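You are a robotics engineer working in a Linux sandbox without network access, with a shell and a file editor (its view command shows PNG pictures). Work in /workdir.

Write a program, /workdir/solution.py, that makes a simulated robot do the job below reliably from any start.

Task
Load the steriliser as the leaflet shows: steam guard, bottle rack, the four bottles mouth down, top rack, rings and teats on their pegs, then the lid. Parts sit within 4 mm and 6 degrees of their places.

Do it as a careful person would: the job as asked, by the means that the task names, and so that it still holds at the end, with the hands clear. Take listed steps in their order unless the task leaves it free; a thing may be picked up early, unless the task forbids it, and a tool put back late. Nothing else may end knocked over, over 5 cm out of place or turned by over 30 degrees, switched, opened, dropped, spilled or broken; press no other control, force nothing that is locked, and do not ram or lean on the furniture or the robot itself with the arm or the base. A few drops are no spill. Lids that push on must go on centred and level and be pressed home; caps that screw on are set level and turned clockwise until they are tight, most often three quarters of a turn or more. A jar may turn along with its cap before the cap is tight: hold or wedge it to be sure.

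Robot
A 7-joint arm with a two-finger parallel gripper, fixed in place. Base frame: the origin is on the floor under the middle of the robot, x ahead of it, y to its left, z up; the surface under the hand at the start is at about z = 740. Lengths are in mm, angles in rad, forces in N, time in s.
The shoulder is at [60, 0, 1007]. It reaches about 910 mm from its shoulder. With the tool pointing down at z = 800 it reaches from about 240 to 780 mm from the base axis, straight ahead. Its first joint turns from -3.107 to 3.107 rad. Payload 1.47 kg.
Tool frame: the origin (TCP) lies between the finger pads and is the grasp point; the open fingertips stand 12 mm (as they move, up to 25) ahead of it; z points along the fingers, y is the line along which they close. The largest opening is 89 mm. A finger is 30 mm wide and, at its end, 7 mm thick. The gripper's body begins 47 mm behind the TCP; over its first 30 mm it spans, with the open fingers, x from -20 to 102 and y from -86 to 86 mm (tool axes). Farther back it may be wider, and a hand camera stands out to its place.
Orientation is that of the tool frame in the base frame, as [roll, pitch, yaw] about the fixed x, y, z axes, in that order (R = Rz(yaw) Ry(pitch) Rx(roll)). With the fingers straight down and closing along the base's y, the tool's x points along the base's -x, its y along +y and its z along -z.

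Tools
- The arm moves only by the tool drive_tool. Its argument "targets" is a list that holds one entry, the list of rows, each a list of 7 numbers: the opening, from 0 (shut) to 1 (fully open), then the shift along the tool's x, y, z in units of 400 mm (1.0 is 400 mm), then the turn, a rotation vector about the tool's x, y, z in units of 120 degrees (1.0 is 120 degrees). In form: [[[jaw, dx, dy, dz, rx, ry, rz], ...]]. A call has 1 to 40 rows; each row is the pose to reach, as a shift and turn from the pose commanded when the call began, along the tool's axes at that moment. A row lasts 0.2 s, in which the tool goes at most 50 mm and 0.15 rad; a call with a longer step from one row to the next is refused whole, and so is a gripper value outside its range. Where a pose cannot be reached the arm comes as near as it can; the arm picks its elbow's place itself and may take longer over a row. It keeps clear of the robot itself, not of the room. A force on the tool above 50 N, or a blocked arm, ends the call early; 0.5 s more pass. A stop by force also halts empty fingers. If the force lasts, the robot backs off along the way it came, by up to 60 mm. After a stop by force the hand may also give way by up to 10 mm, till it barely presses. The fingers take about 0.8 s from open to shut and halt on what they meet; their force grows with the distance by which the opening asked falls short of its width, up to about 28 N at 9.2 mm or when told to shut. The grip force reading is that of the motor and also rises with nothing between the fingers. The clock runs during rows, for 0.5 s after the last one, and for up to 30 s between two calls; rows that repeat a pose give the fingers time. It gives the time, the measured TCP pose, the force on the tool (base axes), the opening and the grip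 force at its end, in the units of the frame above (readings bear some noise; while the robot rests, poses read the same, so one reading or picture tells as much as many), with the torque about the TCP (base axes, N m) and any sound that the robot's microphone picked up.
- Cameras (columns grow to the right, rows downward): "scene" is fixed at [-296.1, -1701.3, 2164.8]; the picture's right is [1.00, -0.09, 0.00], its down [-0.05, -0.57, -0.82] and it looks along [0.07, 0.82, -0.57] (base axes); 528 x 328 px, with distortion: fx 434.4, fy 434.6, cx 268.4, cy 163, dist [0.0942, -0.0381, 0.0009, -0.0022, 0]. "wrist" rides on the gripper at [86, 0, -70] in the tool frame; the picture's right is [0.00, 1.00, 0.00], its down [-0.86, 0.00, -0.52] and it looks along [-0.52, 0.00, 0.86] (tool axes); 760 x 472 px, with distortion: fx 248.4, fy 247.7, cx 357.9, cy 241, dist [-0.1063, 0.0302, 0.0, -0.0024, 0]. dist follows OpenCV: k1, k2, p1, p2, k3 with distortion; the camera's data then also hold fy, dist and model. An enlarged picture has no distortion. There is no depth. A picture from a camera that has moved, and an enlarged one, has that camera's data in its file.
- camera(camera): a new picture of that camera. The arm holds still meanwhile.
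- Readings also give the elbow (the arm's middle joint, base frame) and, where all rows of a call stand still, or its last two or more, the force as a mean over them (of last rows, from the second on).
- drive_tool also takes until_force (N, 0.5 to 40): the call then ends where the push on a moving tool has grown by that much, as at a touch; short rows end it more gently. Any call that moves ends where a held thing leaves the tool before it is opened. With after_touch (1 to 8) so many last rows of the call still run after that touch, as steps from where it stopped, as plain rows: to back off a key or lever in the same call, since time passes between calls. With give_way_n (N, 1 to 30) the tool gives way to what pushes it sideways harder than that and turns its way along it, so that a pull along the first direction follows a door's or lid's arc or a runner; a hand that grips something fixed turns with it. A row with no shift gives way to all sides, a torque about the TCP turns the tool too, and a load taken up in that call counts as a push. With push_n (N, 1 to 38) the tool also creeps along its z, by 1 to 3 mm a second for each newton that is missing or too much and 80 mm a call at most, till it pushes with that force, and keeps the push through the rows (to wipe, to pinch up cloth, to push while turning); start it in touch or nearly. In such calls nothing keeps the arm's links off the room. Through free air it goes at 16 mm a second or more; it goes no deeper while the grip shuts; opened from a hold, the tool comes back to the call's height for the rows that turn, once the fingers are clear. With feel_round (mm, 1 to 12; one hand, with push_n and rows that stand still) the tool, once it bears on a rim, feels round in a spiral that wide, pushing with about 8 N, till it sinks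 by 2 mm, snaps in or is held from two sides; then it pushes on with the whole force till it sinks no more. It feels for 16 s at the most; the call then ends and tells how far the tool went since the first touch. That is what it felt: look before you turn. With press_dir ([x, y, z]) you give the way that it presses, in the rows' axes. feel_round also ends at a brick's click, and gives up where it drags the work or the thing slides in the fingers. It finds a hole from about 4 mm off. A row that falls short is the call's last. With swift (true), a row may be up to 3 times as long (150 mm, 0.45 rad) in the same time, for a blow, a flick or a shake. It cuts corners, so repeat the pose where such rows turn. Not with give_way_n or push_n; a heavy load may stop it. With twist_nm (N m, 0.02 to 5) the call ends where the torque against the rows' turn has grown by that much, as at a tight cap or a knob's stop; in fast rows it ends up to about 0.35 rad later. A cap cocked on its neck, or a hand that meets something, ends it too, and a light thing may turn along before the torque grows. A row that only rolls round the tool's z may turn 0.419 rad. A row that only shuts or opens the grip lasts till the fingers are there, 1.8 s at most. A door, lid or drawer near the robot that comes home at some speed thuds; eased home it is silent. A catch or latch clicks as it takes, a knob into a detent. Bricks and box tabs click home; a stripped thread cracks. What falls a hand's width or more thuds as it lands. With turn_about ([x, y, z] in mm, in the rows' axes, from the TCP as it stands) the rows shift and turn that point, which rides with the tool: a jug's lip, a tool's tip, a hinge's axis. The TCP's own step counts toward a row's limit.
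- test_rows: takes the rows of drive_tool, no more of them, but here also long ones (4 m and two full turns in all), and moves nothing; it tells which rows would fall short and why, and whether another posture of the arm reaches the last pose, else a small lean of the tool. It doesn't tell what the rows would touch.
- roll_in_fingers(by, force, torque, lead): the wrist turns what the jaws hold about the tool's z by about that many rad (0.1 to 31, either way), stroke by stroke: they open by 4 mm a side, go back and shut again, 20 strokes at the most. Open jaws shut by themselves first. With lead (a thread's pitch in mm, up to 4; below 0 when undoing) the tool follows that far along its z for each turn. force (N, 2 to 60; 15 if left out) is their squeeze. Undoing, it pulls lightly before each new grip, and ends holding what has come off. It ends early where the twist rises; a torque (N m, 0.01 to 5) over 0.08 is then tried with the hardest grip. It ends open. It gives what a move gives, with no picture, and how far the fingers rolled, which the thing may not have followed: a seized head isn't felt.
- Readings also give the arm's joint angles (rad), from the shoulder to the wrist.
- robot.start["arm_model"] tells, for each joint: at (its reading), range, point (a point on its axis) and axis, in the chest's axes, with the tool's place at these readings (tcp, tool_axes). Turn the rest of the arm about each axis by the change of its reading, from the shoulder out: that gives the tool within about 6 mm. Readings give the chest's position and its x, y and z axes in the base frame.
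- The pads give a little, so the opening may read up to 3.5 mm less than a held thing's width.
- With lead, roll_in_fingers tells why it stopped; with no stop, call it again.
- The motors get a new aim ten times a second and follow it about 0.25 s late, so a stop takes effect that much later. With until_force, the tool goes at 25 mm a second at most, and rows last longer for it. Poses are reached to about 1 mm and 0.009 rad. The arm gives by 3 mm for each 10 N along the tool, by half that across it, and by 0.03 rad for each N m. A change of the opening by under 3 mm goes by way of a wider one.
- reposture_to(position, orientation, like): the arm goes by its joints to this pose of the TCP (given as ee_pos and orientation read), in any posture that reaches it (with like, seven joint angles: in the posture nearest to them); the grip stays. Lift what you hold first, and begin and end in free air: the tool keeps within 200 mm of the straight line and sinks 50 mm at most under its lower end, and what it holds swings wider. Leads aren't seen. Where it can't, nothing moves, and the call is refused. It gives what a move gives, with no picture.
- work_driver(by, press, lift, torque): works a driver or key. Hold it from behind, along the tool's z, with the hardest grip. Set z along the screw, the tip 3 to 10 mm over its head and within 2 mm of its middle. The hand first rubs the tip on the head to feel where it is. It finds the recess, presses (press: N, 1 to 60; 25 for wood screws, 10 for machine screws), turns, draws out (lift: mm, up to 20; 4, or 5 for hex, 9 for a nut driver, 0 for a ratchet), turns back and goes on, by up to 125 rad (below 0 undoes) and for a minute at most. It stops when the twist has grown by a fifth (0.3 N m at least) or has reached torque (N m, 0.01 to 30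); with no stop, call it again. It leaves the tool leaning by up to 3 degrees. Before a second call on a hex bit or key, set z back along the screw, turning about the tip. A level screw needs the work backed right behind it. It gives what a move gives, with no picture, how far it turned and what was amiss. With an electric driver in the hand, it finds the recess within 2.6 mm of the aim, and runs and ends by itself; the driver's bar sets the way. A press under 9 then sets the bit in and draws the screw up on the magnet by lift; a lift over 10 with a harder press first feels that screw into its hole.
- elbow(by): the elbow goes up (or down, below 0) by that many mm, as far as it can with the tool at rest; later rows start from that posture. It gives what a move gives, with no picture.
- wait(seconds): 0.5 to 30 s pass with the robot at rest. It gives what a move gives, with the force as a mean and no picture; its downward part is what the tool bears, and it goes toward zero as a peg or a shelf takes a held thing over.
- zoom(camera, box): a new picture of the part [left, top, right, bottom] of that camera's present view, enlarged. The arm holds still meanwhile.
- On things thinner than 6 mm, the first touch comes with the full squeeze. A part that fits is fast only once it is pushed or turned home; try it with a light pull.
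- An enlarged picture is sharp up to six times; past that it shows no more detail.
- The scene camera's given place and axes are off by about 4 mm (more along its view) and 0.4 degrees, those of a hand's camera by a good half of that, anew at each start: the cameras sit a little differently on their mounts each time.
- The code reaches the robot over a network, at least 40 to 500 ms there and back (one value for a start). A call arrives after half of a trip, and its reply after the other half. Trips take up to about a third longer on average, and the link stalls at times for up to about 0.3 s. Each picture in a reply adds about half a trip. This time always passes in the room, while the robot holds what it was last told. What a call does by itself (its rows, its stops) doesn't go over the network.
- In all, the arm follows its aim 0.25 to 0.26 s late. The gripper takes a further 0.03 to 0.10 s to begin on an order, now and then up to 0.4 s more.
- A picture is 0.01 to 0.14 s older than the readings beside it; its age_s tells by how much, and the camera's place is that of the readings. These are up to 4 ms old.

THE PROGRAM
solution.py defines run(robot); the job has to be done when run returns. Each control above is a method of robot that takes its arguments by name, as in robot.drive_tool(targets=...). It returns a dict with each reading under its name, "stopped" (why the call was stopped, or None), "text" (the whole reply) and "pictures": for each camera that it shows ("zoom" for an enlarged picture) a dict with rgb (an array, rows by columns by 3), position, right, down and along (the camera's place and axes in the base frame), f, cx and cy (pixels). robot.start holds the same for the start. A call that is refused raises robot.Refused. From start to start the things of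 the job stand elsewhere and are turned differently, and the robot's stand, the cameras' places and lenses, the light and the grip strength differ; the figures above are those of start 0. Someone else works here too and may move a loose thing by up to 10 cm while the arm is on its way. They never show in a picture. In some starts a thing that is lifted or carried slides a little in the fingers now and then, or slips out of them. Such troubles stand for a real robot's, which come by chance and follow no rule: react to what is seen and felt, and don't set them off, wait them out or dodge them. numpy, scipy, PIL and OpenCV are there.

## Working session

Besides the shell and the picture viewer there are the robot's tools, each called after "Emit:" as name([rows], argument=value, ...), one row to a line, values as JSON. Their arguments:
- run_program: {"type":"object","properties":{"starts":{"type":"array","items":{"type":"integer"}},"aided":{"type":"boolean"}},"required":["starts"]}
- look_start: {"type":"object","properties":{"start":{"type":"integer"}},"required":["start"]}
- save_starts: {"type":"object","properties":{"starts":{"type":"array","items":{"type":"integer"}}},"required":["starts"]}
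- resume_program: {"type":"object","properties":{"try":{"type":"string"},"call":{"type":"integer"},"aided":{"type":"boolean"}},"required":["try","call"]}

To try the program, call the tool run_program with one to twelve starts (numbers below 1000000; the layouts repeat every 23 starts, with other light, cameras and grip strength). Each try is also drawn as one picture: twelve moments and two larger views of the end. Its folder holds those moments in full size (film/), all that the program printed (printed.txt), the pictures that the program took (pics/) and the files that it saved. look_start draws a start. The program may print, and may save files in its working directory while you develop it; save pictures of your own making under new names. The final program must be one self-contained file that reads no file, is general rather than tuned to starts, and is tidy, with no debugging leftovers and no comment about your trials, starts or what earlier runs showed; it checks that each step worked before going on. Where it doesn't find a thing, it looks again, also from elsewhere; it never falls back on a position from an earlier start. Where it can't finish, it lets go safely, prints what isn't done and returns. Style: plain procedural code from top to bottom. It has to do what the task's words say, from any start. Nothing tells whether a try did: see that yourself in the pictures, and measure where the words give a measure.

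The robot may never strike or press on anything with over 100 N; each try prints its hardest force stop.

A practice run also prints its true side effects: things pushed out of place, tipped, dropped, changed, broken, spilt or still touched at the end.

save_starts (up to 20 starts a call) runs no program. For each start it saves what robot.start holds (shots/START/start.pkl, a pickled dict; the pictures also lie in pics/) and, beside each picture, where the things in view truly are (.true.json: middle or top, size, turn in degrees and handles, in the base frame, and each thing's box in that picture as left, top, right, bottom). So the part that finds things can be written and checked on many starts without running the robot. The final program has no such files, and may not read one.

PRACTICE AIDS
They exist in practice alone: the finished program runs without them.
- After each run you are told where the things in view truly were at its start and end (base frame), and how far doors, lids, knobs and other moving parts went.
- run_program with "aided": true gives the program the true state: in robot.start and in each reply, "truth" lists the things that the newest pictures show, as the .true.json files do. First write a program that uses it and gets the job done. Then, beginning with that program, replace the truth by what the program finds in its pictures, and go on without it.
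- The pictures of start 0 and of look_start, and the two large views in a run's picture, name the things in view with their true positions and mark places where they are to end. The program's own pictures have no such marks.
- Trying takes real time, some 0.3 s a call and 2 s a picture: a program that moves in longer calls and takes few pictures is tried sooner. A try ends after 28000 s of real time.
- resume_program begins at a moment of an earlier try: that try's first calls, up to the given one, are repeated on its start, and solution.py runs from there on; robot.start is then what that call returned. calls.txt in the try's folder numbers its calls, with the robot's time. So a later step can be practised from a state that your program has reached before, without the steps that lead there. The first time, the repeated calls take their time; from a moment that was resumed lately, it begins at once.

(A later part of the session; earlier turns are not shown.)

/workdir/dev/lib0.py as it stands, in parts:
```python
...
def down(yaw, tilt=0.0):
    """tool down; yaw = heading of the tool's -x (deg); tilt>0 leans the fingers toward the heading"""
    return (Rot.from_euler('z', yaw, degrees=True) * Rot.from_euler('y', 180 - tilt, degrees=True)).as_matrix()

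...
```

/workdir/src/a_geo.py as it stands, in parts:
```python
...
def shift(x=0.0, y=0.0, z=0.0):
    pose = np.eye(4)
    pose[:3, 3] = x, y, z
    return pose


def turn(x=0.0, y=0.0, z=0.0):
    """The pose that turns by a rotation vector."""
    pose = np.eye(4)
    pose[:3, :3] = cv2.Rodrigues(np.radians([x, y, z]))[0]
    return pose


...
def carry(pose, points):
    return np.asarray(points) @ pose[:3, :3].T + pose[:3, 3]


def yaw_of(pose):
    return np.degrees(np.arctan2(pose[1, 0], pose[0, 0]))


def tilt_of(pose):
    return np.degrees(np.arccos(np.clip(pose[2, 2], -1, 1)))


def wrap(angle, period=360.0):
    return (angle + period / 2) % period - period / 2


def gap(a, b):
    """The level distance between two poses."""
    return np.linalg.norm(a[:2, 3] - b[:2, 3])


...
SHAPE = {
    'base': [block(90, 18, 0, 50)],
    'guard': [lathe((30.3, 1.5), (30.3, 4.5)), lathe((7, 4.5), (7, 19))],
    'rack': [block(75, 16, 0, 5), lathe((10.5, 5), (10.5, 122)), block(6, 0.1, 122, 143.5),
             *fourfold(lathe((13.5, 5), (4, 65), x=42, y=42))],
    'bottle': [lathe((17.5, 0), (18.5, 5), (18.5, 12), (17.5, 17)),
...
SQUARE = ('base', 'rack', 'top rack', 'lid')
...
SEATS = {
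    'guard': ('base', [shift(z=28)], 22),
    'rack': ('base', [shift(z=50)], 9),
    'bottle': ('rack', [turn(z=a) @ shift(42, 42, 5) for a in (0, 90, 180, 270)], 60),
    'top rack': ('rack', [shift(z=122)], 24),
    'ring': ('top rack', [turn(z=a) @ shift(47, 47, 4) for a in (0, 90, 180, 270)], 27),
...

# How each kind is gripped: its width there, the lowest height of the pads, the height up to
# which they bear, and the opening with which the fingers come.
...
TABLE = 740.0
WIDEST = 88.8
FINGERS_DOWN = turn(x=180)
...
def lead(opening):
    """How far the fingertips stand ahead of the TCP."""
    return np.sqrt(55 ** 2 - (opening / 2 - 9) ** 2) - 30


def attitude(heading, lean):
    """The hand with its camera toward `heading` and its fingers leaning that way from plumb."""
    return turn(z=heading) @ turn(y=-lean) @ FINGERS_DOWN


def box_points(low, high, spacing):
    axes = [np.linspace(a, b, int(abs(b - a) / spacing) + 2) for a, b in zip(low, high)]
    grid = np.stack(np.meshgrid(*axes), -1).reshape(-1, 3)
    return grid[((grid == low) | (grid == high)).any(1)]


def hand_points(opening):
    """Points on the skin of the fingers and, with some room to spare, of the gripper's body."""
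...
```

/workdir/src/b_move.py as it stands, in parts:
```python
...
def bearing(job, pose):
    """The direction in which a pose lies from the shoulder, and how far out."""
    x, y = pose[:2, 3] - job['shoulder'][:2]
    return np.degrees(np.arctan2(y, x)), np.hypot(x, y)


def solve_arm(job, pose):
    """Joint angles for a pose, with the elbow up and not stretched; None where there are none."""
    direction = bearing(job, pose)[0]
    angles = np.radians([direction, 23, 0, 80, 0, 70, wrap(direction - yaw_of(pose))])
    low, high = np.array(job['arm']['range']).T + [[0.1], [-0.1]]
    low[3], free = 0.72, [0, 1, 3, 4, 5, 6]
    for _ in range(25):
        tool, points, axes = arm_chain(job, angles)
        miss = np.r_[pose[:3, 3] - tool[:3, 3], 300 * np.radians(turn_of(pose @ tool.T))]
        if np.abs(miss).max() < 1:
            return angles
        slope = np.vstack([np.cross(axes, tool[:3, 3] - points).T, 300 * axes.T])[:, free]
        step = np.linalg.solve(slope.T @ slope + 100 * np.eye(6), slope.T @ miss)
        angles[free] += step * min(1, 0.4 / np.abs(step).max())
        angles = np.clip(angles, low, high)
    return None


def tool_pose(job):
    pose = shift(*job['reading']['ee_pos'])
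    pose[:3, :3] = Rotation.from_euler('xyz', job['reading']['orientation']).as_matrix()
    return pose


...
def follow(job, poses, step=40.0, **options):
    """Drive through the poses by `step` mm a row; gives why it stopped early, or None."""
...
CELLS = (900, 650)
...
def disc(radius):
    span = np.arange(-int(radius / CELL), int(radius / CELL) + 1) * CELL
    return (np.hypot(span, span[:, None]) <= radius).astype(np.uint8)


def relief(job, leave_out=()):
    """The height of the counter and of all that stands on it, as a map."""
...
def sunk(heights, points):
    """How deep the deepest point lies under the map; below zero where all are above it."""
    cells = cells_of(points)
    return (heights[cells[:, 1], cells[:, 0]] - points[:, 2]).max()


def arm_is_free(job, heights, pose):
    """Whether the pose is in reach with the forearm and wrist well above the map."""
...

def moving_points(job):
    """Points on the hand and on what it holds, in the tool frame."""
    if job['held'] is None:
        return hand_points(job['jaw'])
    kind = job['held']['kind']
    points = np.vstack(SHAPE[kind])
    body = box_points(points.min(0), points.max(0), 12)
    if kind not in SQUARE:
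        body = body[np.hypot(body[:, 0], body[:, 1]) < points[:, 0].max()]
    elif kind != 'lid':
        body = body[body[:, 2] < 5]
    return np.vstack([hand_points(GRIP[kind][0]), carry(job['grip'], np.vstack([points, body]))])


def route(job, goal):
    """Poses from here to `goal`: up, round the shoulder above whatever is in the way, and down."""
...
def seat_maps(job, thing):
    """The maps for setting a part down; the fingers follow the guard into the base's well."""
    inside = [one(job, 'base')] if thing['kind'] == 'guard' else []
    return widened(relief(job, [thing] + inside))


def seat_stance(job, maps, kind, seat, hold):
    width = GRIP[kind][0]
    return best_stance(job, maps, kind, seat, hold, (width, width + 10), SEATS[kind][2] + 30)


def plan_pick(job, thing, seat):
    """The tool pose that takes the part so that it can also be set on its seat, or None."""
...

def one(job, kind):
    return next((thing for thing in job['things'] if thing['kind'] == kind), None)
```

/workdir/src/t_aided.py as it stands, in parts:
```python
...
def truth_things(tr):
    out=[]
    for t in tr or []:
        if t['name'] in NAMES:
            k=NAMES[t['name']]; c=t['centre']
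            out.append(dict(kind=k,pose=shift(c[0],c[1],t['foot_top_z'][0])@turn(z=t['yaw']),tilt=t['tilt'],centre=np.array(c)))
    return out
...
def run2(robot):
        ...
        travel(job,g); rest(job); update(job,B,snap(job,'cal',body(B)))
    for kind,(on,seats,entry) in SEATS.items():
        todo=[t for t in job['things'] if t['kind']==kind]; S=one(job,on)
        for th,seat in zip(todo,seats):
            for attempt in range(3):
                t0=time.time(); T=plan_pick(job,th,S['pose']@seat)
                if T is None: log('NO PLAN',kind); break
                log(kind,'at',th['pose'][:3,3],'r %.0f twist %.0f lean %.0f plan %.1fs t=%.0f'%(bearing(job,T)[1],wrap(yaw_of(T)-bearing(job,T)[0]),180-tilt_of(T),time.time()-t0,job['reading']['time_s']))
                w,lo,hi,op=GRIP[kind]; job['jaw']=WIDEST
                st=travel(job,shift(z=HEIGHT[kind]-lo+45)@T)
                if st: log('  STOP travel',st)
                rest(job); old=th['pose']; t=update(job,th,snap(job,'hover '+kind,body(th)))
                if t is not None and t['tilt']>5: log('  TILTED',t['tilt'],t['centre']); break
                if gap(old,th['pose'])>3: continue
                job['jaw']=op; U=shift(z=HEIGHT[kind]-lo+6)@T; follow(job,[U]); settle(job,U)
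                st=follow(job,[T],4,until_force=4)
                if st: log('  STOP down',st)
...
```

```bash
cd /workdir; sed -i 's/turn_of(pose @ tool.T)/turn_of(pose @ np.linalg.inv(tool))/; /np.roll(needed, 1)/d' src/b_move.py; cat src/a_geo.py src/b_move.py src/t_aided.py > solution.py; cat > dev/plantest.py <<'EOF'
import sys; sys.path.insert(0,'.')
from solution import *
import json,glob
for n in map(int,sys.argv[1:]):
    s=pickle.load(open(f'shots/{n}/start.pkl','rb')); chest=shift(*s['chest position']); chest[:3,:3]=np.array(s['chest axes']).T
    job=dict(reading=s,arm=s['arm_model'],chest=chest,shoulder=carry(chest,s['arm_model']['point'][0]),jaw=WIDEST,held=None,grip=None,things=[],ground=np.full(CELLS,TABLE,np.float32))
    for f in glob.glob(f'shots/{n}/pics/*.true.json'):
        d=json.load(open(f)); d=d if isinstance(d,list) else d.get('things',d.get('truth'))
        for t in truth_things(d):
            if not any(o['kind']==t['kind'] and gap(o['pose'],t['pose'])<10 for o in job['things']): job['things'].append(t)
    out=[]; t0=time.time()
    for kind,(on,seats,entry) in SEATS.items():
        todo=[t for t in job['things'] if t['kind']==kind]; S=one(job,on)
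        if S is None: break
        for th,seat in zip(todo,seats):
            T=plan_pick(job,th,S['pose']@seat)
            if T is None: out.append(kind+':NONE'); th['pose']=S['pose']@seat; continue
            hold=np.linalg.inv(th['pose'])@T
            c,G=seat_stance(job,seat_maps(job,th),kind,S['pose']@seat,hold)
            job['reading']=dict(ee_pos=T[:3,3],orientation=Rotation.from_matrix(T[:3,:3]).as_euler('xyz')); job['held']=th; job['grip']=np.linalg.inv(hold)
            R=route(job,shift(z=entry+30)@G); bad=sum(solve_arm(job,p) is None for p in R[::3]); job['held']=None
            out.append('%s:%.0f/%.0f>%.0f%s'%(kind[:2],180-tilt_of(T),wrap(yaw_of(T)-bearing(job,T)[0]),wrap(yaw_of(G)-bearing(job,G)[0]),'!'*bad)); th['pose']=S['pose']@seat
    print(n,' '.join(out),'%.0fs'%(time.time()-t0))
EOF
ls shots/0 shots/0/pics; python3 dev/plantest.py 0 1 2 3 4 5
```

```text
shots/0:
pics
start.pkl

shots/0/pics:
000_scene.json
000_scene.png
000_scene.true.json
000_wrist.json
000_wrist.png
000_wrist.true.json
0 gu:0/-5>-6 ra:0/32>-21 bo:0/4>-15 bo:0/5>6 bo:0/-5>-27 bo:0/7>12 to:10/25>-21! ri:0/-3>15 ri:20/-7>-24 ri:0/-5>2 ri:10/-5>28 te:10/-38>-15 te:10/-7>56 te:20/3>-12 li:40/7>40 10s
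1 gu:0/-23>-5 ra:0/-43>-5 bo:0/4>-9 bo:0/-0>-1 bo:0/7>-1 bo:0/-5>7!!! to:10/36>-5 ri:0/-5>35 ri:20/2>30 ri:0/-2>44 ri:20/1>-9 te:0/6>-10 te:10/7>-6 te:20/-2>-15 li:40/-13>25 10s
2 gu:0/6>4 ra:0/-42>-11 bo:0/0>-6 bo:0/1>1 bo:0/7>-17 bo:0/7>-7 to:0/36>-11 ri:30/-20>-5 ri:20/-2>-15 ri:10/-7>-63 ri:10/-6>39 te:0/-6>-5 te:10/2>65 te:0/6>-17 li:30/-12>19 9s
3 gu:0/-1>-5 ra:0/-37>-20 bo:0/1>7 bo:0/-5>-28 bo:10/-3>-1 bo:20/-1>-43 to:0/40>-20 ri:20/59>-24 ri:0/1>16 ri:20/0>15 ri:0/-2>33 te:10/3>58 te:20/-6>-12 li:20/-8>10 9s
4 guard:NONE ra:0/-30>5 bo:40/6>99 bo:10/6>30 bo:10/-4>0 bo:10/-0>10 to:0/45>5 ri:0/-3>54 ri:0/7>-45 ri:0/-34>45 ri:30/-6>41 te:0/4>10 te:40/5>-57 te:0/-4>-1 li:30/-34>5 14s
5 guard:NONE ra:0/39>-27 bo:0/-1>5 bo:0/3>-22 bo:0/-7>1! bo:0/5>-33 to:10/30>-27 ri:10/-0>20 ri:0/-7>9 ri:0/-5>-59 ri:0/-4>-3 te:10/1>-30 te:20/2>-22 te:20/1>51 li:40/-18>3 10s
```

```bash
cd /workdir; cat > dev/p2.py <<'EOF'
import sys; sys.path.insert(0,'.')
from solution import *
import json,glob
for n in range(23):
    T={}
    for f in glob.glob(f'shots/{n}/pics/*.true.json'):
        d=json.load(open(f)); d=d if isinstance(d,list) else d.get('things',d.get('truth'))
        for t in truth_things(d): T[t['kind']]=t
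    L=T['lid']['pose']; sh=shift(-60)
    print(n,*['%s r%.0f a%.0f %s'%(k,np.hypot(*(sh@T[k]['pose'])[:2,3]),np.degrees(np.arctan2(*(sh@T[k]['pose'])[1::-1,3])),(np.linalg.inv(L)@T[k]['pose'])[:2,3].round().astype(int)) for k in ('guard','rack','top rack','base','lid') if k in T],'yaw',yaw_of(L).round())
EOF
python3 dev/p2.py
```

```text
0 guard r681 a35 [206  31] rack r569 a53 [ 162 -187] top rack r725 a60 [ -14 -185] base r506 a25 [390 -53] lid r809 a48 [0 0] yaw -95.0
1 guard r658 a34 [186 -45] rack r562 a43 [ 163 -185] top rack r695 a54 [ -13 -185] base r621 a15 [389   7] lid r809 a43 [0 0] yaw -90.0
2 guard r674 a28 [186  51] rack r490 a43 [ 162 -187] top rack r622 a55 [ -14 -186] base r497 a13 [385 -66] lid r737 a43 [0 0] yaw -89.0
3 guard r611 a67 [211   5] rack r468 a82 [ 163 -185] top rack r591 a95 [ -13 -185] base r413 a53 [ 385 -151] lid r714 a83 [0 0] yaw -45.0
4 guard r651 a71 [132 -25] rack r496 a75 [ 165 -183] top rack r603 a90 [ -12 -185] base r546 a44 [420 -66] lid r739 a79 [0 0] yaw -45.0
5 guard r739 a38 [140  36] rack r565 a51 [ 163 -185] top rack r710 a60 [ -13 -185] base r602 a23 [364  11] lid r809 a48 [0 0] yaw -90.0
6 guard r718 a70 [186  39] rack r538 a83 [ 163 -185] top rack r660 a95 [ -13 -185] base r552 a55 [400 -67] lid r785 a84 [0 0] yaw -45.0
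7 guard r610 a69 [140  -6] rack r440 a76 [ 163 -185] top rack r552 a92 [ -13 -185] base r420 a47 [ 377 -141] lid r684 a80 [0 0] yaw -45.0
8 guard r716 a30 [159  26] rack r543 a41 [ 164 -184] top rack r673 a52 [ -12 -185] base r559 a13 [392 -45] lid r790 a41 [0 0] yaw -91.0
9 guard r568 a3 [312  64] rack r454 a40 [  68 -177] top rack r584 a53 [-108 -191] base r375 a11 [ 283 -138] lid r632 a33 [0 0] yaw -95.0
10 guard r692 a39 [474  52] rack r493 a73 [ 163 -186] top rack r590 a89 [ -13 -186] base r534 a45 [396 -99] lid r734 a78 [0 0] yaw -42.0
11 guard r570 a36 [142 -35] rack r439 a45 [ 163 -185] top rack r573 a58 [ -13 -185] base r431 a11 [390 -83] lid r685 a44 [0 0] yaw -88.0
12 guard r651 a28 [144 -18] rack r499 a35 [ 163 -185] top rack r617 a49 [ -13 -185] base r628 a7 [373  30] lid r744 a37 [0 0] yaw -90.0
13 guard r663 a71 [201 -16] rack r538 a83 [ 163 -185] top rack r660 a95 [ -13 -185] base r587 a56 [376 -35] lid r785 a84 [0 0] yaw -45.0
14 guard r626 a34 [ 58 159] rack r548 a45 [189 112] top rack r683 a55 [180 -64] base r546 a20 [ 76 316] lid r765 a42 [0 0] yaw -177.0
15 guard r658 a68 [165  55] rack r462 a82 [ 164 -184] top rack r594 a95 [ -12 -185] base r492 a52 [372 -44] lid r709 a82 [0 0] yaw -50.0
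16 guard r647 a23 [197  53] rack r459 a39 [ 163 -185] top rack r585 a52 [ -13 -185] base r517 a8 [379 -31] lid r705 a40 [0 0] yaw -90.0
17 guard r705 a44 [157  11] rack r576 a58 [ 163 -185] top rack r731 a65 [ -13 -185] base r486 a34 [381 -88] lid r816 a53 [0 0] yaw -90.0
18 guard r629 a25 [189  28] rack r459 a39 [ 162 -187] top rack r587 a52 [ -14 -185] base r516 a8 [382 -33] lid r706 a40 [0 0] yaw -90.0
19 guard r676 a69 [167  57] rack r468 a82 [ 163 -185] top rack r591 a95 [ -13 -185] base r451 a53 [ 380 -114] lid r714 a83 [0 0] yaw -45.0
20 guard r640 a16 [408  95] rack r556 a51 [ 162 -186] top rack r706 a60 [ -13 -185] base r517 a25 [374 -52] lid r798 a47 [0 0] yaw -93.0
21 guard r586 a37 [201  -9] rack r498 a53 [ 164 -184] top rack r652 a62 [ -12 -185] base r455 a20 [395 -40] lid r739 a48 [0 0] yaw -94.0
22 guard r627 a57 [216   3] rack r462 a68 [ 163 -185] top rack r554 a85 [ -13 -185] base r525 a42 [369 -86] lid r700 a74 [0 0] yaw -45.0
```

```bash
cd /workdir; python3 - <<'EOF'
import re
s=open('src/b_move.py').read()
a=s.index('def moving_points'); b=s.index('def one(job, kind)')
new='''def load_points(kind):
    """Points on a part that stand for it while it is carried."""
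    points = np.vstack(SHAPE[kind])
    foot = box_points(points.min(0), points.max(0) * [1, 1, 0], 12)
    if kind not in SQUARE:
        foot = foot[np.hypot(foot[:, 0], foot[:, 1]) < points[:, 0].max()]
    return np.vstack([points[::2], foot])


def route(job, heights, points, start, goal):
    """Poses that take these points of the tool up, round the shoulder over the map, and down."""
    ends = []
    for pose in (start, goal):
        direction, out = bearing(job, pose)
        angles = Rotation.from_matrix((turn(z=-direction) @ pose @ FINGERS_DOWN)[:3, :3])
        ends.append([direction, out, pose[2, 3], *angles.as_euler('ZYX', degrees=True)])
    count = int(max(gap(start, goal) / 15, abs(ends[1][3] - ends[0][3]) / 6)) + 2
    poses = []
    for direction, out, z, *angles in np.linspace(*ends, count):
        pose = shift(out, 0, z)
        pose[:3, :3] = Rotation.from_euler('ZYX', angles, degrees=True).as_matrix()
        poses.append(shift(*job['shoulder'][:2]) @ turn(z=direction) @ pose @ FINGERS_DOWN)
    needed = np.array([pose[2, 3] + max(0, sunk(heights, carry(pose, points)) + 22) for pose in poses])
    arch = np.minimum(np.maximum.accumulate(needed), np.maximum.accumulate(needed[::-1])[::-1])
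    arch = np.max([arch, np.r_[arch[1:], 0], np.r_[0, arch[:-1]]], axis=0)
    return [shift(z=z - pose[2, 3]) @ pose for z, pose in zip(arch, poses)] + [goal]


def travel(job, goal):
    """Go to a pose over whatever is in the way; gives why it stopped early, or None."""
    points = hand_points(job['jaw'])
    if job['held']:
        kind = job['held']['kind']
        points = np.vstack([hand_points(GRIP[kind][0]), carry(job['grip'], load_points(kind))])
    poses = route(job, cv2.dilate(relief(job), disc(20)), points, tool_pose(job), goal)
    return follow(job, poses, 30.0 if job['held'] else 45.0)


# ---------------------------------------------------------------- choosing a grip

MARGINS = (20, 13, 9, 6, 4, 2)


def grips(kind):
    """The ways to hold an upright part, each as its cost and the tool's pose in the part's frame."""
    width, lowest, _ = GRIP[kind]
    for lean in (0, 10, -10, 20, -17) + (() if kind == 'guard' else (30, 40)):
        back = np.clip(lean / 3, -8, 8)
        height = lowest + (14.5 - abs(back)) * abs(np.sin(np.radians(lean)))
        pose = shift(z=height) @ attitude(0, lean) @ shift(back, 0, -lead(width))
        for heading in (0, 30, 60) if kind == 'lid' else (0,):
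            yield (lean / (22 if lean > 0 else 10)) ** 2 + (heading > 0), turn(z=heading) @ pose


def best_stance(job, maps, kind, place, hold, openings, rise):
    """The cheapest tool pose that holds a part at `place`, turned in any way that looks the same.

    The hand needs room there at these openings, and the arm has to reach `rise` higher.
    """
    points, choices = np.vstack([hand_points(opening) for opening in openings]), []
    for angle in range(0, 360, 90 if kind in SQUARE else 6):
        pose = place @ turn(z=angle) @ hold
        twist, skin = abs(wrap(yaw_of(pose) - bearing(job, pose)[0])), carry(pose, points)
        room = next((margin for margin in MARGINS if sunk(maps[margin], skin) < 0), 0)
        if room and twist < 150:
            choices.append(((twist / 70) ** 2 + 30 / room, pose))
    for cost, pose in sorted(choices, key=lambda choice: choice[0])[:25]:
        if arm_is_free(job, maps[MARGINS[1]], pose) and solve_arm(job, shift(z=rise) @ pose) is not None:
            return cost, pose
    return np.inf, None


def widened(heights):
    return {margin: cv2.dilate(heights, disc(margin)) for margin in MARGINS}


def seat_maps(job, thing):
    """The maps for setting a part down; the fingers follow the guard into the base's well."""
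    inside = [one(job, 'base')] if thing['kind'] == 'guard' else []
    return widened(relief(job, [thing] + inside))


def seat_stance(job, maps, kind, seat, hold):
    width = GRIP[kind][0]
    return best_stance(job, maps, kind, seat, hold, (width, width + 10), SEATS[kind][2] + 30)


def plan_pick(job, thing, seat):
    """The tool pose that takes the part so that it can be carried to its seat, or None."""
    kind, best = thing['kind'], (np.inf, None)
    width, _, opening = GRIP[kind]
    here, there = widened(relief(job, [thing])), seat_maps(job, thing)
    for cost, hold in sorted(grips(kind), key=lambda grip: grip[0]):
        if cost + 60 / MARGINS[0] > best[0]:
            break
        taking, start = best_stance(job, here, kind, thing['pose'], hold, (width, opening), 80)
        setting, goal = (np.inf, None) if start is None else seat_stance(job, there, kind, seat, hold)
        if cost + taking + setting < best[0]:
            points = np.vstack([hand_points(width), carry(np.linalg.inv(hold), load_points(kind))])
            way = route(job, here[MARGINS[0]], points, start, goal)
            cost += 20 * any(solve_arm(job, pose) is None for pose in way[::2])
            best = min(best, (cost + taking + setting, start), key=lambda choice: choice[0])
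    return best[1]


'''
open('src/b_move.py','w').write(s[:a]+new+s[b:])
s=open('src/a_geo.py').read()
a=s.index('# How each kind is gripped'); b=s.index('TABLE = ')
s=s[:a]+'''# How each kind is gripped: its width there, the lowest height of the pads, and the opening with
# which the fingers come.
GRIP = {
    'guard': (14, 6.5, 44),
    'rack': (12, 123.5, 44),
    'bottle': (50, 86, 80),
    'top rack': (22, 9, 52),
    'ring': (48.4, 2.5, 72),
    'teat': (12.4, 21, 44),
    'lid': (32, 187, 66),
}

'''+s[b:]
open('src/a_geo.py','w').write(s)
s=open('src/t_aided.py').read().replace('w,lo,hi,op=','w,lo,op=').replace('180-tilt_of(T)','np.degrees(np.arcsin(T[2,0]))')
open('src/t_aided.py','w').write(s)
s=open('dev/plantest.py').read()
s=s.replace("R=route(job,shift(z=entry+30)@G); bad=sum(solve_arm(job,p) is None for p in R[::3]); job['held']=None","R=route(job,widened(relief(job))[20],np.vstack([hand_points(GRIP[kind][0]),carry(job['grip'],load_points(kind))]),T,shift(z=entry+30)@G); bad=sum(solve_arm(job,p) is None for p in R[::3]); job['held']=None").replace('180-tilt_of(T)','np.degrees(np.arcsin(T[2,0]))')
open('dev/plantest.py','w').write(s)
EOF
cat src/a_geo.py src/b_move.py src/t_aided.py > solution.py; export OMP_NUM_THREADS=1; (python3 dev/plantest.py 0 1 2 3 4 5 6 7 8 9 10 11 > /tmp/a.txt &  python3 dev/plantest.py 12 13 14 15 16 17 18 19 20 21 22 > /tmp/b.txt; wait); cat /tmp/a.txt /tmp/b.txt | sed -E 's/ (bo|ri|te):(0|10|20)\/-?[0-5]?[0-9]>-?[0-9]+\b([^!])/ .\3/g;s/ (bo|ri|te):(0|10|20)\/-?[0-5]?[0-9]>-?[0-9]+\b([^!])/ .\3/g'
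```

```text
0 gu:0/-11>3 ra:0/32>-21 . . . . to:20/25>-21 . . . . . . . li:40/-23>9 19s
1 gu:0/-26>1 ra:0/-43>-5 . . . . to:10/36>85 . . . . . . . li:40/-13>25 26s
2 gu:0/-9>1 ra:0/-42>-11 . . . . to:0/36>-11 ri:40/-16>37 . . . . . . li:20/-12>19 15s
3 gu:0/2>-2 ra:0/-37>-20 . . . . to:30/40>71 ri:20/-62>19 . . . . . li:20/-38>-20 17s
4 gu:-10/-117>47 ra:0/-30>5 bo:30/-0>117 . . . to:0/45>5 . . . ri:30/0>-26 . te:40/2>-44 . li:20/-4>35 28s
5 gu:-10/-138>3 ra:0/39>-27 . . . . to:10/30>-27 . . . . . . . li:40/-18>3 21s
6 gu:10/-3>0 ra:0/-38>-6 . . . bo:30/-0>-53 to:0/40>-6 . . . . te:-10/-95>72 . . li:30/-9>25 25s
7 gu:-10/-114>3 ra:0/-31>-21 . . . bo:40/-2>-121 to:0/43>-21 . . . . . . . li:10/-35>-21 20s
8 gu:-10/-101>-1 ra:0/-42>-25 . . . bo:30/1>71 to:0/37>-25 . . . . . . . li:30/-12>5 26s
9 gu:0/2>-1 ra:0/-40>-25 . . . . to:0/37>-25 . . . . . . li:0/-38>-25 18s
10 gu:0/3>-0 ra:0/-25>-6 . . . . to:0/49>-6 . . . . te:-10/-52>-0 . . li:20/-31>-6 17s
11 gu:-10/-119>2 ra:0/-43>-10 . . . . to:0/34>-10 . . . . . te:20/-68>69 . li:10/-42>-10 18s
12 gu:-10/-115>-2 ra:0/-35>-2 . . . bo:30/1>44 to:0/41>-2 . . ri:0/-66>35 . . . . li:30/-37>-2 26s
13 gu:0/-3>3 ra:0/-38>-21 . bo:30/-2>19 . . to:0/40>-21 . . . . . . . li:30/-9>9 24s
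14 gu:0/-117>-1 ra:0/-45>-19 . . . . to:10/35>-19 . . . . . . . li:30/-39>-19 15s
15 gu:0/-95>-1 ra:0/-42>-7 . . . . to:0/35>-7 . . . . te:-10/-147>-1 . . li:20/-42>-7 20s
16 gu:0/-2>1 ra:0/-39>-23 . . . bo:30/2>-29 to:0/38>-23 . . . . . . . li:20/-40>-23 24s
17 gu:0/-131>-3 ra:0/32>-27 . . . . to:20/25>-27 . . . . te:40/-40>-3 . . li:40/-23>3 20s
18 gu:0/-3>-2 ra:0/-39>-20 . . . . to:0/38>-20 . . . . . . . li:20/-40>-20 21s
19 gu:0/-90>0 ra:0/-37>12 . . . . to:0/40>12 . . . . te:-10/-44>-1 . . li:20/-38>12 20s
20 gu:0/-1>0 ra:0/36>-24 . . . . to:10/28>-24 . . . . te:-10/107>-6 . . li:30/10>37 20s
21 gu:0/-18>3 ra:0/33>-21 . . . . to:0/24>-21 . . . . . te:-10/106>54 . li:20/-22>9 19s
22 gu:0/21>1 ra:0/-23>7 . . . bo:40/-1>55 to:0/50>7 . . . . . . li:20/-29>7 20s
```

Emit:
run_program(starts=[0,1,2,4], aided=true)

```text
start 0: the program ran to its end; ended at 592 s after 526 calls; force stops 0; side effects: none; picture: runs/008_start0/film.png
truly, at the start (base frame, mm): steriliser base middle [518.0, 214.0, 769.0], turned -86.0 degrees; steam guard middle [618.0, 390.0, 753.0], turned -120.0 degrees; bottle rack middle [405.0, 453.0, 817.0], turned -95.0 degrees; top rack middle [422.0, 628.0, 761.0], turned -95.0 degrees; steriliser lid middle [605.0, 598.0, 848.0], turned -95.0 degrees; washed bottle middle [689.0, 119.0, 796.0], turned 105.0 degrees; washed ring middle [693.0, -35.0, 750.0], turned -51.0 degrees; washed teat middle [318.0, -83.0, 758.0], turned -100.0 degrees; washed bottle middle [510.0, -135.0, 800.0], turned 153.0 degrees; washed ring middle [347.0, 141.0, 750.0], turned 79.0 degrees; washed teat middle [327.0, -142.0, 758.0], turned -65.0 degrees; washed bottle middle [472.0, -330.0, 796.0], turned 151.0 degrees; washed ring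 middle [687.0, -297.0, 750.0], turned 135.0 degrees; washed teat middle [722.0, -111.0, 758.0], turned 143.0 degrees; washed bottle middle [340.0, -1.0, 796.0], turned -113.0 degrees; washed ring middle [725.0, -202.0, 750.0], turned 128.0 degrees
truly, at the end (base frame, mm): steriliser base middle [518.0, 214.0, 769.0], turned -86.0 degrees; bottle rack middle [518.0, 214.0, 863.0], turned -176.0 degrees; top rack middle [518.0, 214.0, 929.0], turned -176.0 degrees; steriliser lid middle [517.0, 214.0, 894.0], turned -86.0 degrees; washed bottle middle [480.0, 169.0, 851.0], turned 118.0 degrees; washed ring middle [475.0, 165.0, 926.0], turned -62.0 degrees; washed teat middle [464.0, 210.0, 934.0], turned -50.0 degrees; washed bottle middle [564.0, 175.0, 851.0], turned 166.0 degrees; washed ring middle [569.0, 171.0, 926.0], turned 165.0 degrees; washed teat middle [523.0, 158.0, 934.0], turned -25.0 degrees; washed ring middle [562.0, 266.0, 926.0], turned 125.0 degrees; washed teat middle [574.0, 217.0, 934.0], turned 172.0 degrees; washed ring middle [467.0, 258.0, 926.0], turned -175.0 degrees; washed teat middle [420.0, 28.0, 762.0], turned -42.0 degrees; steriliser leaflet middle [837.0, 229.0, 873.0], turned -90.0 degrees; draining tray middle [503.0, -70.0, 772.0], turned -89.0 degrees

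start 1: the program ran to its end; ended at 673 s after 535 calls; force stops 0; side effects: none; picture: runs/008_start1/film.png
truly, at the start (base frame, mm): steriliser base middle [660.0, 161.0, 769.0], turned 100.0 degrees; steam guard middle [608.0, 364.0, 753.0], turned 86.0 degrees; bottle rack middle [468.0, 387.0, 817.0], turned -90.0 degrees; top rack middle [468.0, 563.0, 761.0], turned -90.0 degrees; steriliser lid middle [653.0, 550.0, 848.0], turned -90.0 degrees; washed bottle middle [410.0, 101.0, 796.0], turned -25.0 degrees; washed ring middle [393.0, 189.0, 750.0], turned -35.0 degrees; washed teat middle [575.0, -121.0, 762.0], turned -22.0 degrees; washed bottle middle [385.0, -5.0, 796.0], turned -16.0 degrees; washed ring middle [482.0, -89.0, 754.0], turned -130.0 degrees; washed teat middle [726.0, -193.0, 758.0], turned -24.0 degrees; washed bottle middle [382.0, -274.0, 796.0], turned -63.0 degrees; washed ring middle [751.0, -64.0, 750.0], turned -67.0 degrees; washed teat middle [797.0, -268.0, 758.0], turned 83.0 degrees; washed bottle middle [601.0, -350.0, 796.0], turned 112.0 degrees; washed ring middle [484.0, -367.0, 750.0], turned -145.0 degrees
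truly, at the end (base frame, mm): steriliser base middle [660.0, 161.0, 769.0], turned 100.0 degrees; bottle rack middle [661.0, 162.0, 863.0], turned -80.0 degrees; top rack middle [660.0, 162.0, 929.0], turned -170.0 degrees; steriliser lid middle [661.0, 162.0, 894.0], turned -80.0 degrees; washed bottle middle [709.0, 128.0, 851.0], turned -44.0 degrees; washed ring middle [623.0, 107.0, 926.0], turned -93.0 degrees; washed teat middle [608.0, 152.0, 934.0], turned -2.0 degrees; washed ring middle [715.0, 124.0, 926.0], turned -75.0 degrees; washed teat middle [669.0, 107.0, 934.0], turned 4.0 degrees; washed bottle middle [612.0, 196.0, 851.0], turned -20.0 degrees; washed ring middle [698.0, 215.0, 926.0], turned -85.0 degrees; washed teat middle [715.0, 171.0, 934.0], turned 178.0 degrees; washed bottle middle [627.0, 114.0, 851.0], turned -164.0 degrees; washed ring middle [606.0, 200.0, 926.0], turned -56.0 degrees; washed teat middle [563.0, -23.0, 762.0], turned 4.0 degrees; steriliser leaflet middle [903.0, 69.0, 873.0], turned -91.0 degrees

start 2: the program ran to its end; ended at 670 s after 520 calls; force stops 0; side effects: none; picture: runs/008_start2/film.png
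truly, at the start (base frame, mm): steriliser base middle [544.0, 112.0, 769.0], turned -88.0 degrees; steam guard middle [657.0, 313.0, 753.0], turned -11.0 degrees; bottle rack middle [419.0, 333.0, 817.0], turned -89.0 degrees; top rack middle [417.0, 509.0, 761.0], turned -89.0 degrees; steriliser lid middle [603.0, 498.0, 848.0], turned -89.0 degrees; washed bottle middle [401.0, -61.0, 800.0], turned 170.0 degrees; washed ring middle [389.0, 154.0, 750.0], turned -129.0 degrees; washed teat middle [665.0, -94.0, 758.0], turned -30.0 degrees; washed bottle middle [495.0, -274.0, 800.0], turned -136.0 degrees; washed ring middle [497.0, -171.0, 754.0], turned 37.0 degrees; washed teat middle [315.0, -236.0, 758.0], turned -86.0 degrees; washed bottle middle [580.0, -209.0, 800.0], turned -90.0 degrees; washed ring middle [711.0, -234.0, 750.0], turned -87.0 degrees; washed teat middle [673.0, -167.0, 758.0], turned 171.0 degrees; washed bottle middle [677.0, -22.0, 796.0], turned 5.0 degrees; washed ring middle [575.0, -401.0, 750.0], turned -104.0 degrees
truly, at the end (base frame, mm): steriliser base middle [544.0, 115.0, 769.0], turned -86.0 degrees; bottle rack middle [543.0, 116.0, 863.0], turned -86.0 degrees; top rack middle [543.0, 116.0, 929.0], turned -176.0 degrees; steriliser lid middle [603.0, 498.0, 848.0], turned -89.0 degrees; washed bottle middle [589.0, 77.0, 851.0], turned 177.0 degrees; washed ring middle [500.0, 65.0, 926.0], turned -104.0 degrees; washed teat middle [489.0, 112.0, 934.0], turned 64.0 degrees; washed ring middle [593.0, 72.0, 925.0], turned 99.0 degrees; washed teat middle [546.0, 61.0, 933.0], turned -38.0 degrees; washed ring middle [586.0, 167.0, 928.0], turned -68.0 degrees; washed teat middle [598.0, 118.0, 934.0], turned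 -104.0 degrees; washed bottle middle [505.0, 72.0, 851.0], turned 28.0 degrees; washed ring middle [493.0, 159.0, 928.0], turned -26.0 degrees; washed teat middle [636.0, 14.0, 762.0], turned 61.0 degrees; steriliser leaflet middle [853.0, 66.0, 873.0], turned -89.0 degrees; draining tray middle [540.0, -136.0, 772.0], turned -85.0 degrees

start 4: the program ran to its end; ended at 609 s after 521 calls; force stops 0; side effects: none; picture: runs/008_start4/film.png
truly, at the start (base frame, mm): steriliser base middle [451.0, 381.0, 769.0], turned -41.0 degrees; steam guard middle [276.0, 614.0, 753.0], turned -136.0 degrees; bottle rack middle [188.0, 479.0, 817.0], turned -45.0 degrees; top rack middle [62.0, 603.0, 761.0], turned -45.0 degrees; steriliser lid middle [201.0, 725.0, 848.0], turned -45.0 degrees; washed bottle middle [817.0, 306.0, 796.0], turned 88.0 degrees; washed ring middle [571.0, 209.0, 754.0], turned -41.0 degrees; washed teat middle [618.0, 262.0, 762.0], turned 89.0 degrees; washed bottle middle [648.0, 340.0, 796.0], turned -9.0 degrees; washed ring middle [540.0, 18.0, 750.0], turned -81.0 degrees; washed teat middle [358.0, 290.0, 758.0], turned 4.0 degrees; washed bottle middle [556.0, 478.0, 796.0], turned -50.0 degrees; washed ring middle [369.0, 204.0, 750.0], turned -46.0 degrees; washed teat middle [528.0, 104.0, 762.0], turned -171.0 degrees; washed bottle middle [773.0, 6.0, 796.0], turned 45.0 degrees; washed ring middle [871.0, 125.0, 750.0], turned 33.0 degrees
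truly, at the end (base frame, mm): steriliser base middle [451.0, 381.0, 769.0], turned -41.0 degrees; bottle rack middle [451.0, 381.0, 863.0], turned -41.0 degrees; top rack middle [451.0, 381.0, 929.0], turned -131.0 degrees; steriliser lid middle [452.0, 381.0, 894.0], turned -41.0 degrees; washed bottle middle [511.0, 385.0, 851.0], turned -137.0 degrees; washed ring middle [455.0, 315.0, 926.0], turned -53.0 degrees; washed teat middle [598.0, 247.0, 762.0], turned 100.0 degrees; washed ring middle [526.0, 1.0, 750.0], turned -91.0 degrees; washed teat middle [491.0, 346.0, 934.0], turned 3.0 degrees; washed ring middle [447.0, 447.0, 926.0], turned -29.0 degrees; washed teat middle [487.0, 423.0, 934.0], turned -101.0 degrees; washed bottle middle [455.0, 320.0, 851.0], turned 133.0 degrees; washed ring middle [385.0, 376.0, 926.0], turned 43.0 degrees; steriliser leaflet middle [693.0, 582.0, 873.0], turned -47.0 degrees; draining tray middle [602.0, 148.0, 772.0], turned -42.0 degrees
```

```bash
cd /workdir; grep -v -E "^   (shut|seated)" runs/008_start0/log.txt | cut -c1-130 | head -60; for s in 1 2 4; do echo == $s; grep -E "MOVED|STOP|TILT|lies|lost|NO PLAN|unseen" runs/008_start$s/log.txt | cut -c1-220; done
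```

```text
guard at [618. 390. 744.] r 681 twist -11 lean 0 plan 0.4s t=42
   lifted d [-0.8 -0.1  0.1] tilt 0 dyaw 0.0 op 14.0 27.8 [-0.1, 0.2, -0.2]
   above d [-0.3 -0.4 -0.3] tilt 0 dyaw 0.1 op 14.0 27.4 [0.1, 0.8, 0.2]
  e1 [ 0.2  1.6 -1.1] seat [-0.  -0.7  0. ] [0.1, 0.4, 1.7] stopped in row 7: the force on
  placed [ 1.  -0.1  0. ] tilt 0 yaw -30 
rack at [405. 453. 744.] r 569 twist 32 lean 0 plan 0.3s t=74
   lifted d [-0.1  0.5  1.1] tilt 0 dyaw 0.0 op 12.1 28.1 [-0.3, -0.5, -0.9]
   above d [ 0.  -0.3  1.2] tilt 0 dyaw 0.2 op 12.1 28.2 [-0.5, 0.8, -1.8]
  e1 [-0.1 -0.2  0.4] seat [-0.2  0.1 -0.1] [0.9, 0.2, -1.4] stopped in row 11: the force o
  placed [-0.  0.  0.] tilt 0 yaw 0 
bottle at [689. 119. 740.] r 640 twist -2 lean 0 plan 0.5s t=104
   lifted d [-0.1  0.2  0.4] tilt 0 dyaw 0.0 op 49.6 28.0 [-0.6, -0.1, 0.9]
   above d [-0.7  0.8  0.3] tilt 0 dyaw -0.0 op 49.6 28.1 [-0.2, -0.8, -0.4]
  e1 [-0.3 -0.3  0. ] seat [0.6 0.7 0. ] [-0.1, 0.1, 0.5] stopped in row 7: the force on
  placed [-0.  -0.8  0. ] tilt 0 yaw 24 
bottle at [ 510. -135.  744.] r 470 twist 2 lean 0 plan 0.6s t=144
   lifted d [-0.1  0.  -0.4] tilt 0 dyaw 0.0 op 50.1 28.1 [-0.2, 1.2, 0.4]
   above d [-0.4  0.7 -0.7] tilt 0 dyaw 0.2 op 50.1 27.7 [-0.2, 0.1, 0.4]
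  e1 [-0.2 -0.2 -0.9] seat [ 0.7 -0.1  0.2] [0.1, 0.0, 0.4] stopped in row 9: the force on
  placed [0.  0.2 0. ] tilt 0 yaw -18 
bottle at [ 472. -330.  740.] r 528 twist -2 lean 0 plan 0.6s t=177
   lifted d [0.2 0.2 0.6] tilt 0 dyaw -0.0 op 49.8 27.7 [-0.3, 0.3, -0.4]
   above d [-1.6 -1.1  0.6] tilt 1 dyaw -0.2 op 49.8 27.7 [0.2, -0.7, 0.3]
  e1 [0.3 0.6 0.2] seat [-0.5 -0.3  0.1] [-0.9, -0.3, 0.6] stopped in row 7: the force on
  placed [-1.  -0.8  0. ] tilt 0 yaw -36 
bottle at [340.  -1. 740.] r 280 twist 1 lean 0 plan 1.4s t=218
   lifted d [ 0.2 -0.1  0. ] tilt 0 dyaw -0.1 op 50.2 27.8 [0.8, -0.1, -0.8]
   above d [ 0.4 -0.6  0.2] tilt 0 dyaw 0.2 op 50.2 27.9 [-0.6, -0.5, -0.7]
  e1 [-0.4  0.1 -1. ] seat [-0.3  0.7  0.1] [0.3, -0.4, -0.3] stopped in row 8: the force on
  placed [0.  0.2 0. ] tilt 0 yaw -24 
top rack at [422. 628. 744.] r 723 twist 25 lean 20 plan 0.8s t=256
   lifted d [-0.4 -0.1 -0.1] tilt 0 dyaw 0.0 op 21.8 28.4 [0.3, 0.5, -1.8]
   above d [ 0.2 -0.2  0.2] tilt 0 dyaw -0.0 op 21.8 27.7 [0.4, 0.2, -0.8]
  e1 [-0.3  0.8 -1.4] seat [ 0.7  1.1 -0. ] [0.2, -0.6, 0.5] stopped in row 8: the force on
  placed [-0.1 -1.   0. ] tilt 0 yaw 0 
ring at [693. -35. 740.] r 634 twist -12 lean 0 plan 1.5s t=296
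   lifted d [0.5 0.1 0.5] tilt 0 dyaw 0.0 op 48.7 27.4 [-0.5, 0.2, 1.1]
   above d [-0.   0.2 -0.2] tilt 0 dyaw -0.4 op 48.7 27.5 [-0.2, -0.5, 0.5]
  e1 [ 0.1 -0.2 -0. ] seat [ 0.7  0.5 -1. ] [-0.4, 0.2, 0.5] stopped in row 7: the force on
  placed [-0.7 -1.1  0. ] tilt 0 yaw 24 
ring at [347. 141. 740.] r 320 twist -73 lean 0 plan 2.3s t=331
   lifted d [ 0.3 -0.8  0.2] tilt 0 dyaw 0.0 op 47.3 27.9 [0.5, -0.5, -0.5]
   above d [ 0.7 -0.6 -0.3] tilt 0 dyaw 0.2 op 47.3 27.6 [-0.2, 0.0, -0.5]
  e1 [-0.3 -0.  -0. ] seat [ 0.6  1.4 -1. ] [-0.9, 0.0, 1.5] 
  placed [0.3 1.3 0. ] tilt 0 yaw -20 
ring at [ 687. -297.  740.] r 694 twist -2 lean 0 plan 1.4s t=362
   lifted d [-0.1  0.3 -0.5] tilt 0 dyaw 0.1 op 48.3 27.8 [-0.4, -0.4, 0.0]
   above d [ 0.3  0.3 -0. ] tilt 0 dyaw -0.2 op 48.3 28.1 [0.3, 0.2, 0.9]
  e1 [ 0.3 -1.   1.1] seat [ 0.6  0.  -1.8] [0.8, -0.3, 2.6] 
  placed [0.4 1.1 0. ] tilt 0 yaw 30 
ring at [ 725. -202.  740.] r 695 twist 1 lean 0 plan 1.8s t=398
   lifted d [-0.5 -0.3  0.2] tilt 0 dyaw 0.0 op 48.5 28.2 [-0.9, -0.7, -0.2]
   above d [-0.9  0.   0.3] tilt 0 dyaw -0.0 op 48.5 27.2 [0.1, 0.0, -0.5]
  e1 [ 0.5 -0.8  0.1] seat [ 1.1  1.1 -2.5] [0.4, 0.4, 2.2] 
  placed [0.5 1.8 0. ] tilt 0 yaw 1 
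teat at [318. -83. 740.] r 270 twist -34 lean 10 plan 1.6s t=440
   lifted d [ 0.3  0.  -0.3] tilt 0 dyaw 0.0 op 12.0 28.5 [-0.6, -0.1, 0.1]
   above d [ 0.2  0.5 -0.1] tilt 1 dyaw 0.1 op 12.0 27.6 [0.4, 0.2, 1.0]
  e1 [-0.2 -0.6 -0.2] seat [ 0.  -0.7 -1.4] [0.4, -0.4, 1.0] stopped in row 10: the force o
  placed [ 0.1 -0.8  0. ] tilt 0 yaw 35 
== 1
  MOVED ring [482. -89. 744.] [475. -73. 744.] tool [481.5 -88.  833.7]
  MOVED teat [ 575. -121.  744.] [ 568. -103.  744.] tool [ 574.3 -123.7  853.1]
== 2
  MOVED bottle [502.4 153.3 819.9] [529. 153. 789.] tool [ 500.1  154.6 1019.5]
  MOVED ring [ 497. -171.  744.] [ 529. -136.  744.] tool [ 498.2 -173.2  834.3]
  MOVED teat [665. -94. 740.] [682. -92. 740.] tool [662.9 -94.6 849.8]
  MOVED teat [ 673. -167.  740.] [ 689. -168.  740.] tool [ 673.9 -166.5  849.1]
  unseen lid
== 4
  STOP down stopped in row 7: the force on the tool changed by as much as was asked; the commanded pose now lies on the row's line, as far along as the tool got
  MOVED ring [540.  18. 740.] [535.  12. 740.] tool [539.3  17.  763.9]
  STOP down stopped in row 7: the force on the tool changed by as much as was asked; the commanded pose now lies on the row's line, as far along as the tool got
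  MOVED ring [535.  12. 740.] [530.   5. 740.] tool [534.5   9.7 763.7]
  STOP down stopped in row 7: the force on the tool changed by as much as was asked; the commanded pose now lies on the row's line, as far along as the tool got
  MOVED ring [530.   5. 740.] [527.   1. 740.] tool [529.7   4.5 764.7]
  MOVED teat [618. 262. 744.] [609. 233. 744.] tool [616.5 262.8 849.4]
  STOP down stopped in row 5: the force on the tool changed by as much as was asked; the commanded pose now lies on the row's line, as far along as the tool got
  MOVED teat [609. 233. 744.] [601. 238. 743.] tool [608.2 232.2 790.1]
  MOVED teat [601. 238. 743.] [598. 247. 744.] tool [599.5 238.5 850.4]
  MOVED teat [528. 104. 744.] [517.  85. 744.] tool [524.  104.4 850.8]
```

```bash
cd /workdir; grep -E "^[a-z]|MOVED" runs/008_start1/log.txt | cut -c1-100 | sed -n 7,14p; echo; grep -n -A12 "^bottle at \[ 580" runs/008_start2/log.txt | cut -c1-150;  grep -E "^[a-z]|MOVED" runs/008_start2/log.txt | cut -c1-100 | sed -n 7,24p; python3 - <<'EOF'
import pickle,numpy as np
for s in (1,2,4):
    M=pickle.load(open(f'runs/008_start{s}/meta.pkl','rb')); last=None
    for i,m in enumerate(M):
        for t in m['truth'] or []:
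            if t['name']=='draining tray' and (t['centre'],t['yaw'])!=last: last=(t['centre'],t['yaw']); print(s,i,m['tag'],t['centre'],t['yaw'],t['size'],m['tool'][:3,3].round())
EOF
```

```text
top rack at [468. 563. 744.] r 694 twist 36 lean 10 plan 0.8s t=291
ring at [393. 189. 740.] r 383 twist 1 lean 0 plan 0.9s t=332
ring at [482. -89. 744.] r 431 twist 2 lean 0 plan 1.8s t=372
  MOVED ring [482. -89. 744.] [475. -73. 744.] tool [481.5 -88.  833.7]
ring at [475. -73. 744.] r 421 twist 1 lean 0 plan 1.1s t=378
ring at [751. -64. 740.] r 693 twist -2 lean 10 plan 2.4s t=418
ring at [ 484. -367.  740.] r 561 twist -2 lean 0 plan 0.9s t=459
teat at [ 575. -121.  744.] r 528 twist -3 lean 10 plan 1.5s t=502

29:bottle at [ 580. -209.  744.] r 561 twist -2 lean 0 plan 0.6s t=201
30-   shut d [ 0. -0.  0.] tilt 0 dyaw 0.0 op 50.1 27.5 [0.2, 0.2, 0.8]
31-   lifted d [ 0.  -0.4 -0.1] tilt 0 dyaw 0.0 op 50.1 27.5 [0.5, 1.0, -0.7]
32-   above d [16.  -2.8  2.2] tilt 24 dyaw -11.2 op 49.3 25.2 [0.4, -0.2, 0.5]
33-  e1 [ 0.8  0.5 -0.6] seat [ 1.5 -1.5 24.9] [0.4, 0.0, -0.2] stopped in row 12: the force o
34-   seated d [15.8 -3.5  2.1] tilt 25 dyaw -11.2 op 48.8 25.1 [0.4, 0.0, -0.2]
35-  MOVED bottle [502.4 153.3 819.9] [529. 153. 789.] tool [ 500.1  154.6 1019.5]
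36-  placed [ -4.1 -30.6  -6. ] tilt 20 yaw 11 
37-bottle at [677. -22. 740.] r 618 twist 1 lean 0 plan 0.5s t=240
38-   shut d [0. 0. 0.] tilt 0 dyaw -1.0 op 49.6 27.9 [0.6, -0.5, -0.2]
39-   lifted d [ 0.5 -0.2 -0.3] tilt 0 dyaw -1.0 op 49.6 28.3 [-0.7, -0.1, -0.5]
40-   above d [0.4 0.1 0. ] tilt 0 dyaw -0.9 op 49.6 27.5 [-0.2, -0.6, -0.1]
41-  e1 [ 0.2  0.2 -0.2] seat [0.1 0.2 0. ] [-0.2, 0.3, 0.5] stopped in row 8: the force on
bottle at [677. -22. 740.] r 618 twist 1 lean 0 plan 0.5s t=240
top rack at [417. 509. 744.] r 622 twist 36 lean 0 plan 0.5s t=278
ring at [389. 154. 740.] r 355 twist -16 lean 40 plan 1.8s t=320
ring at [ 497. -171.  744.] r 469 twist -2 lean 0 plan 1.0s t=359
  MOVED ring [ 497. -171.  744.] [ 529. -136.  744.] tool [ 498.2 -173.2  834.3]
ring at [ 529. -136.  744.] r 489 twist -2 lean 0 plan 1.3s t=365
ring at [ 711. -234.  740.] r 690 twist -1 lean 20 plan 1.6s t=405
ring at [ 575. -401.  740.] r 653 twist -0 lean 0 plan 0.9s t=448
teat at [665. -94. 740.] r 611 twist 3 lean 10 plan 1.5s t=490
  MOVED teat [665. -94. 740.] [682. -92. 740.] tool [662.9 -94.6 849.8]
teat at [682. -92. 740.] r 628 twist 1 lean 10 plan 1.5s t=495
teat at [ 315. -236.  740.] r 347 twist -1 lean 10 plan 1.1s t=533
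teat at [ 673. -167.  740.] r 634 twist 0 lean 10 plan 1.4s t=572
  MOVED teat [ 673. -167.  740.] [ 689. -168.  740.] tool [ 673.9 -166.5  849.1]
teat at [ 689. -168.  740.] r 650 twist 3 lean 10 plan 1.4s t=578
lid at [603. 498. 744.] r 735 twist -12 lean 20 plan 1.9s t=618
```

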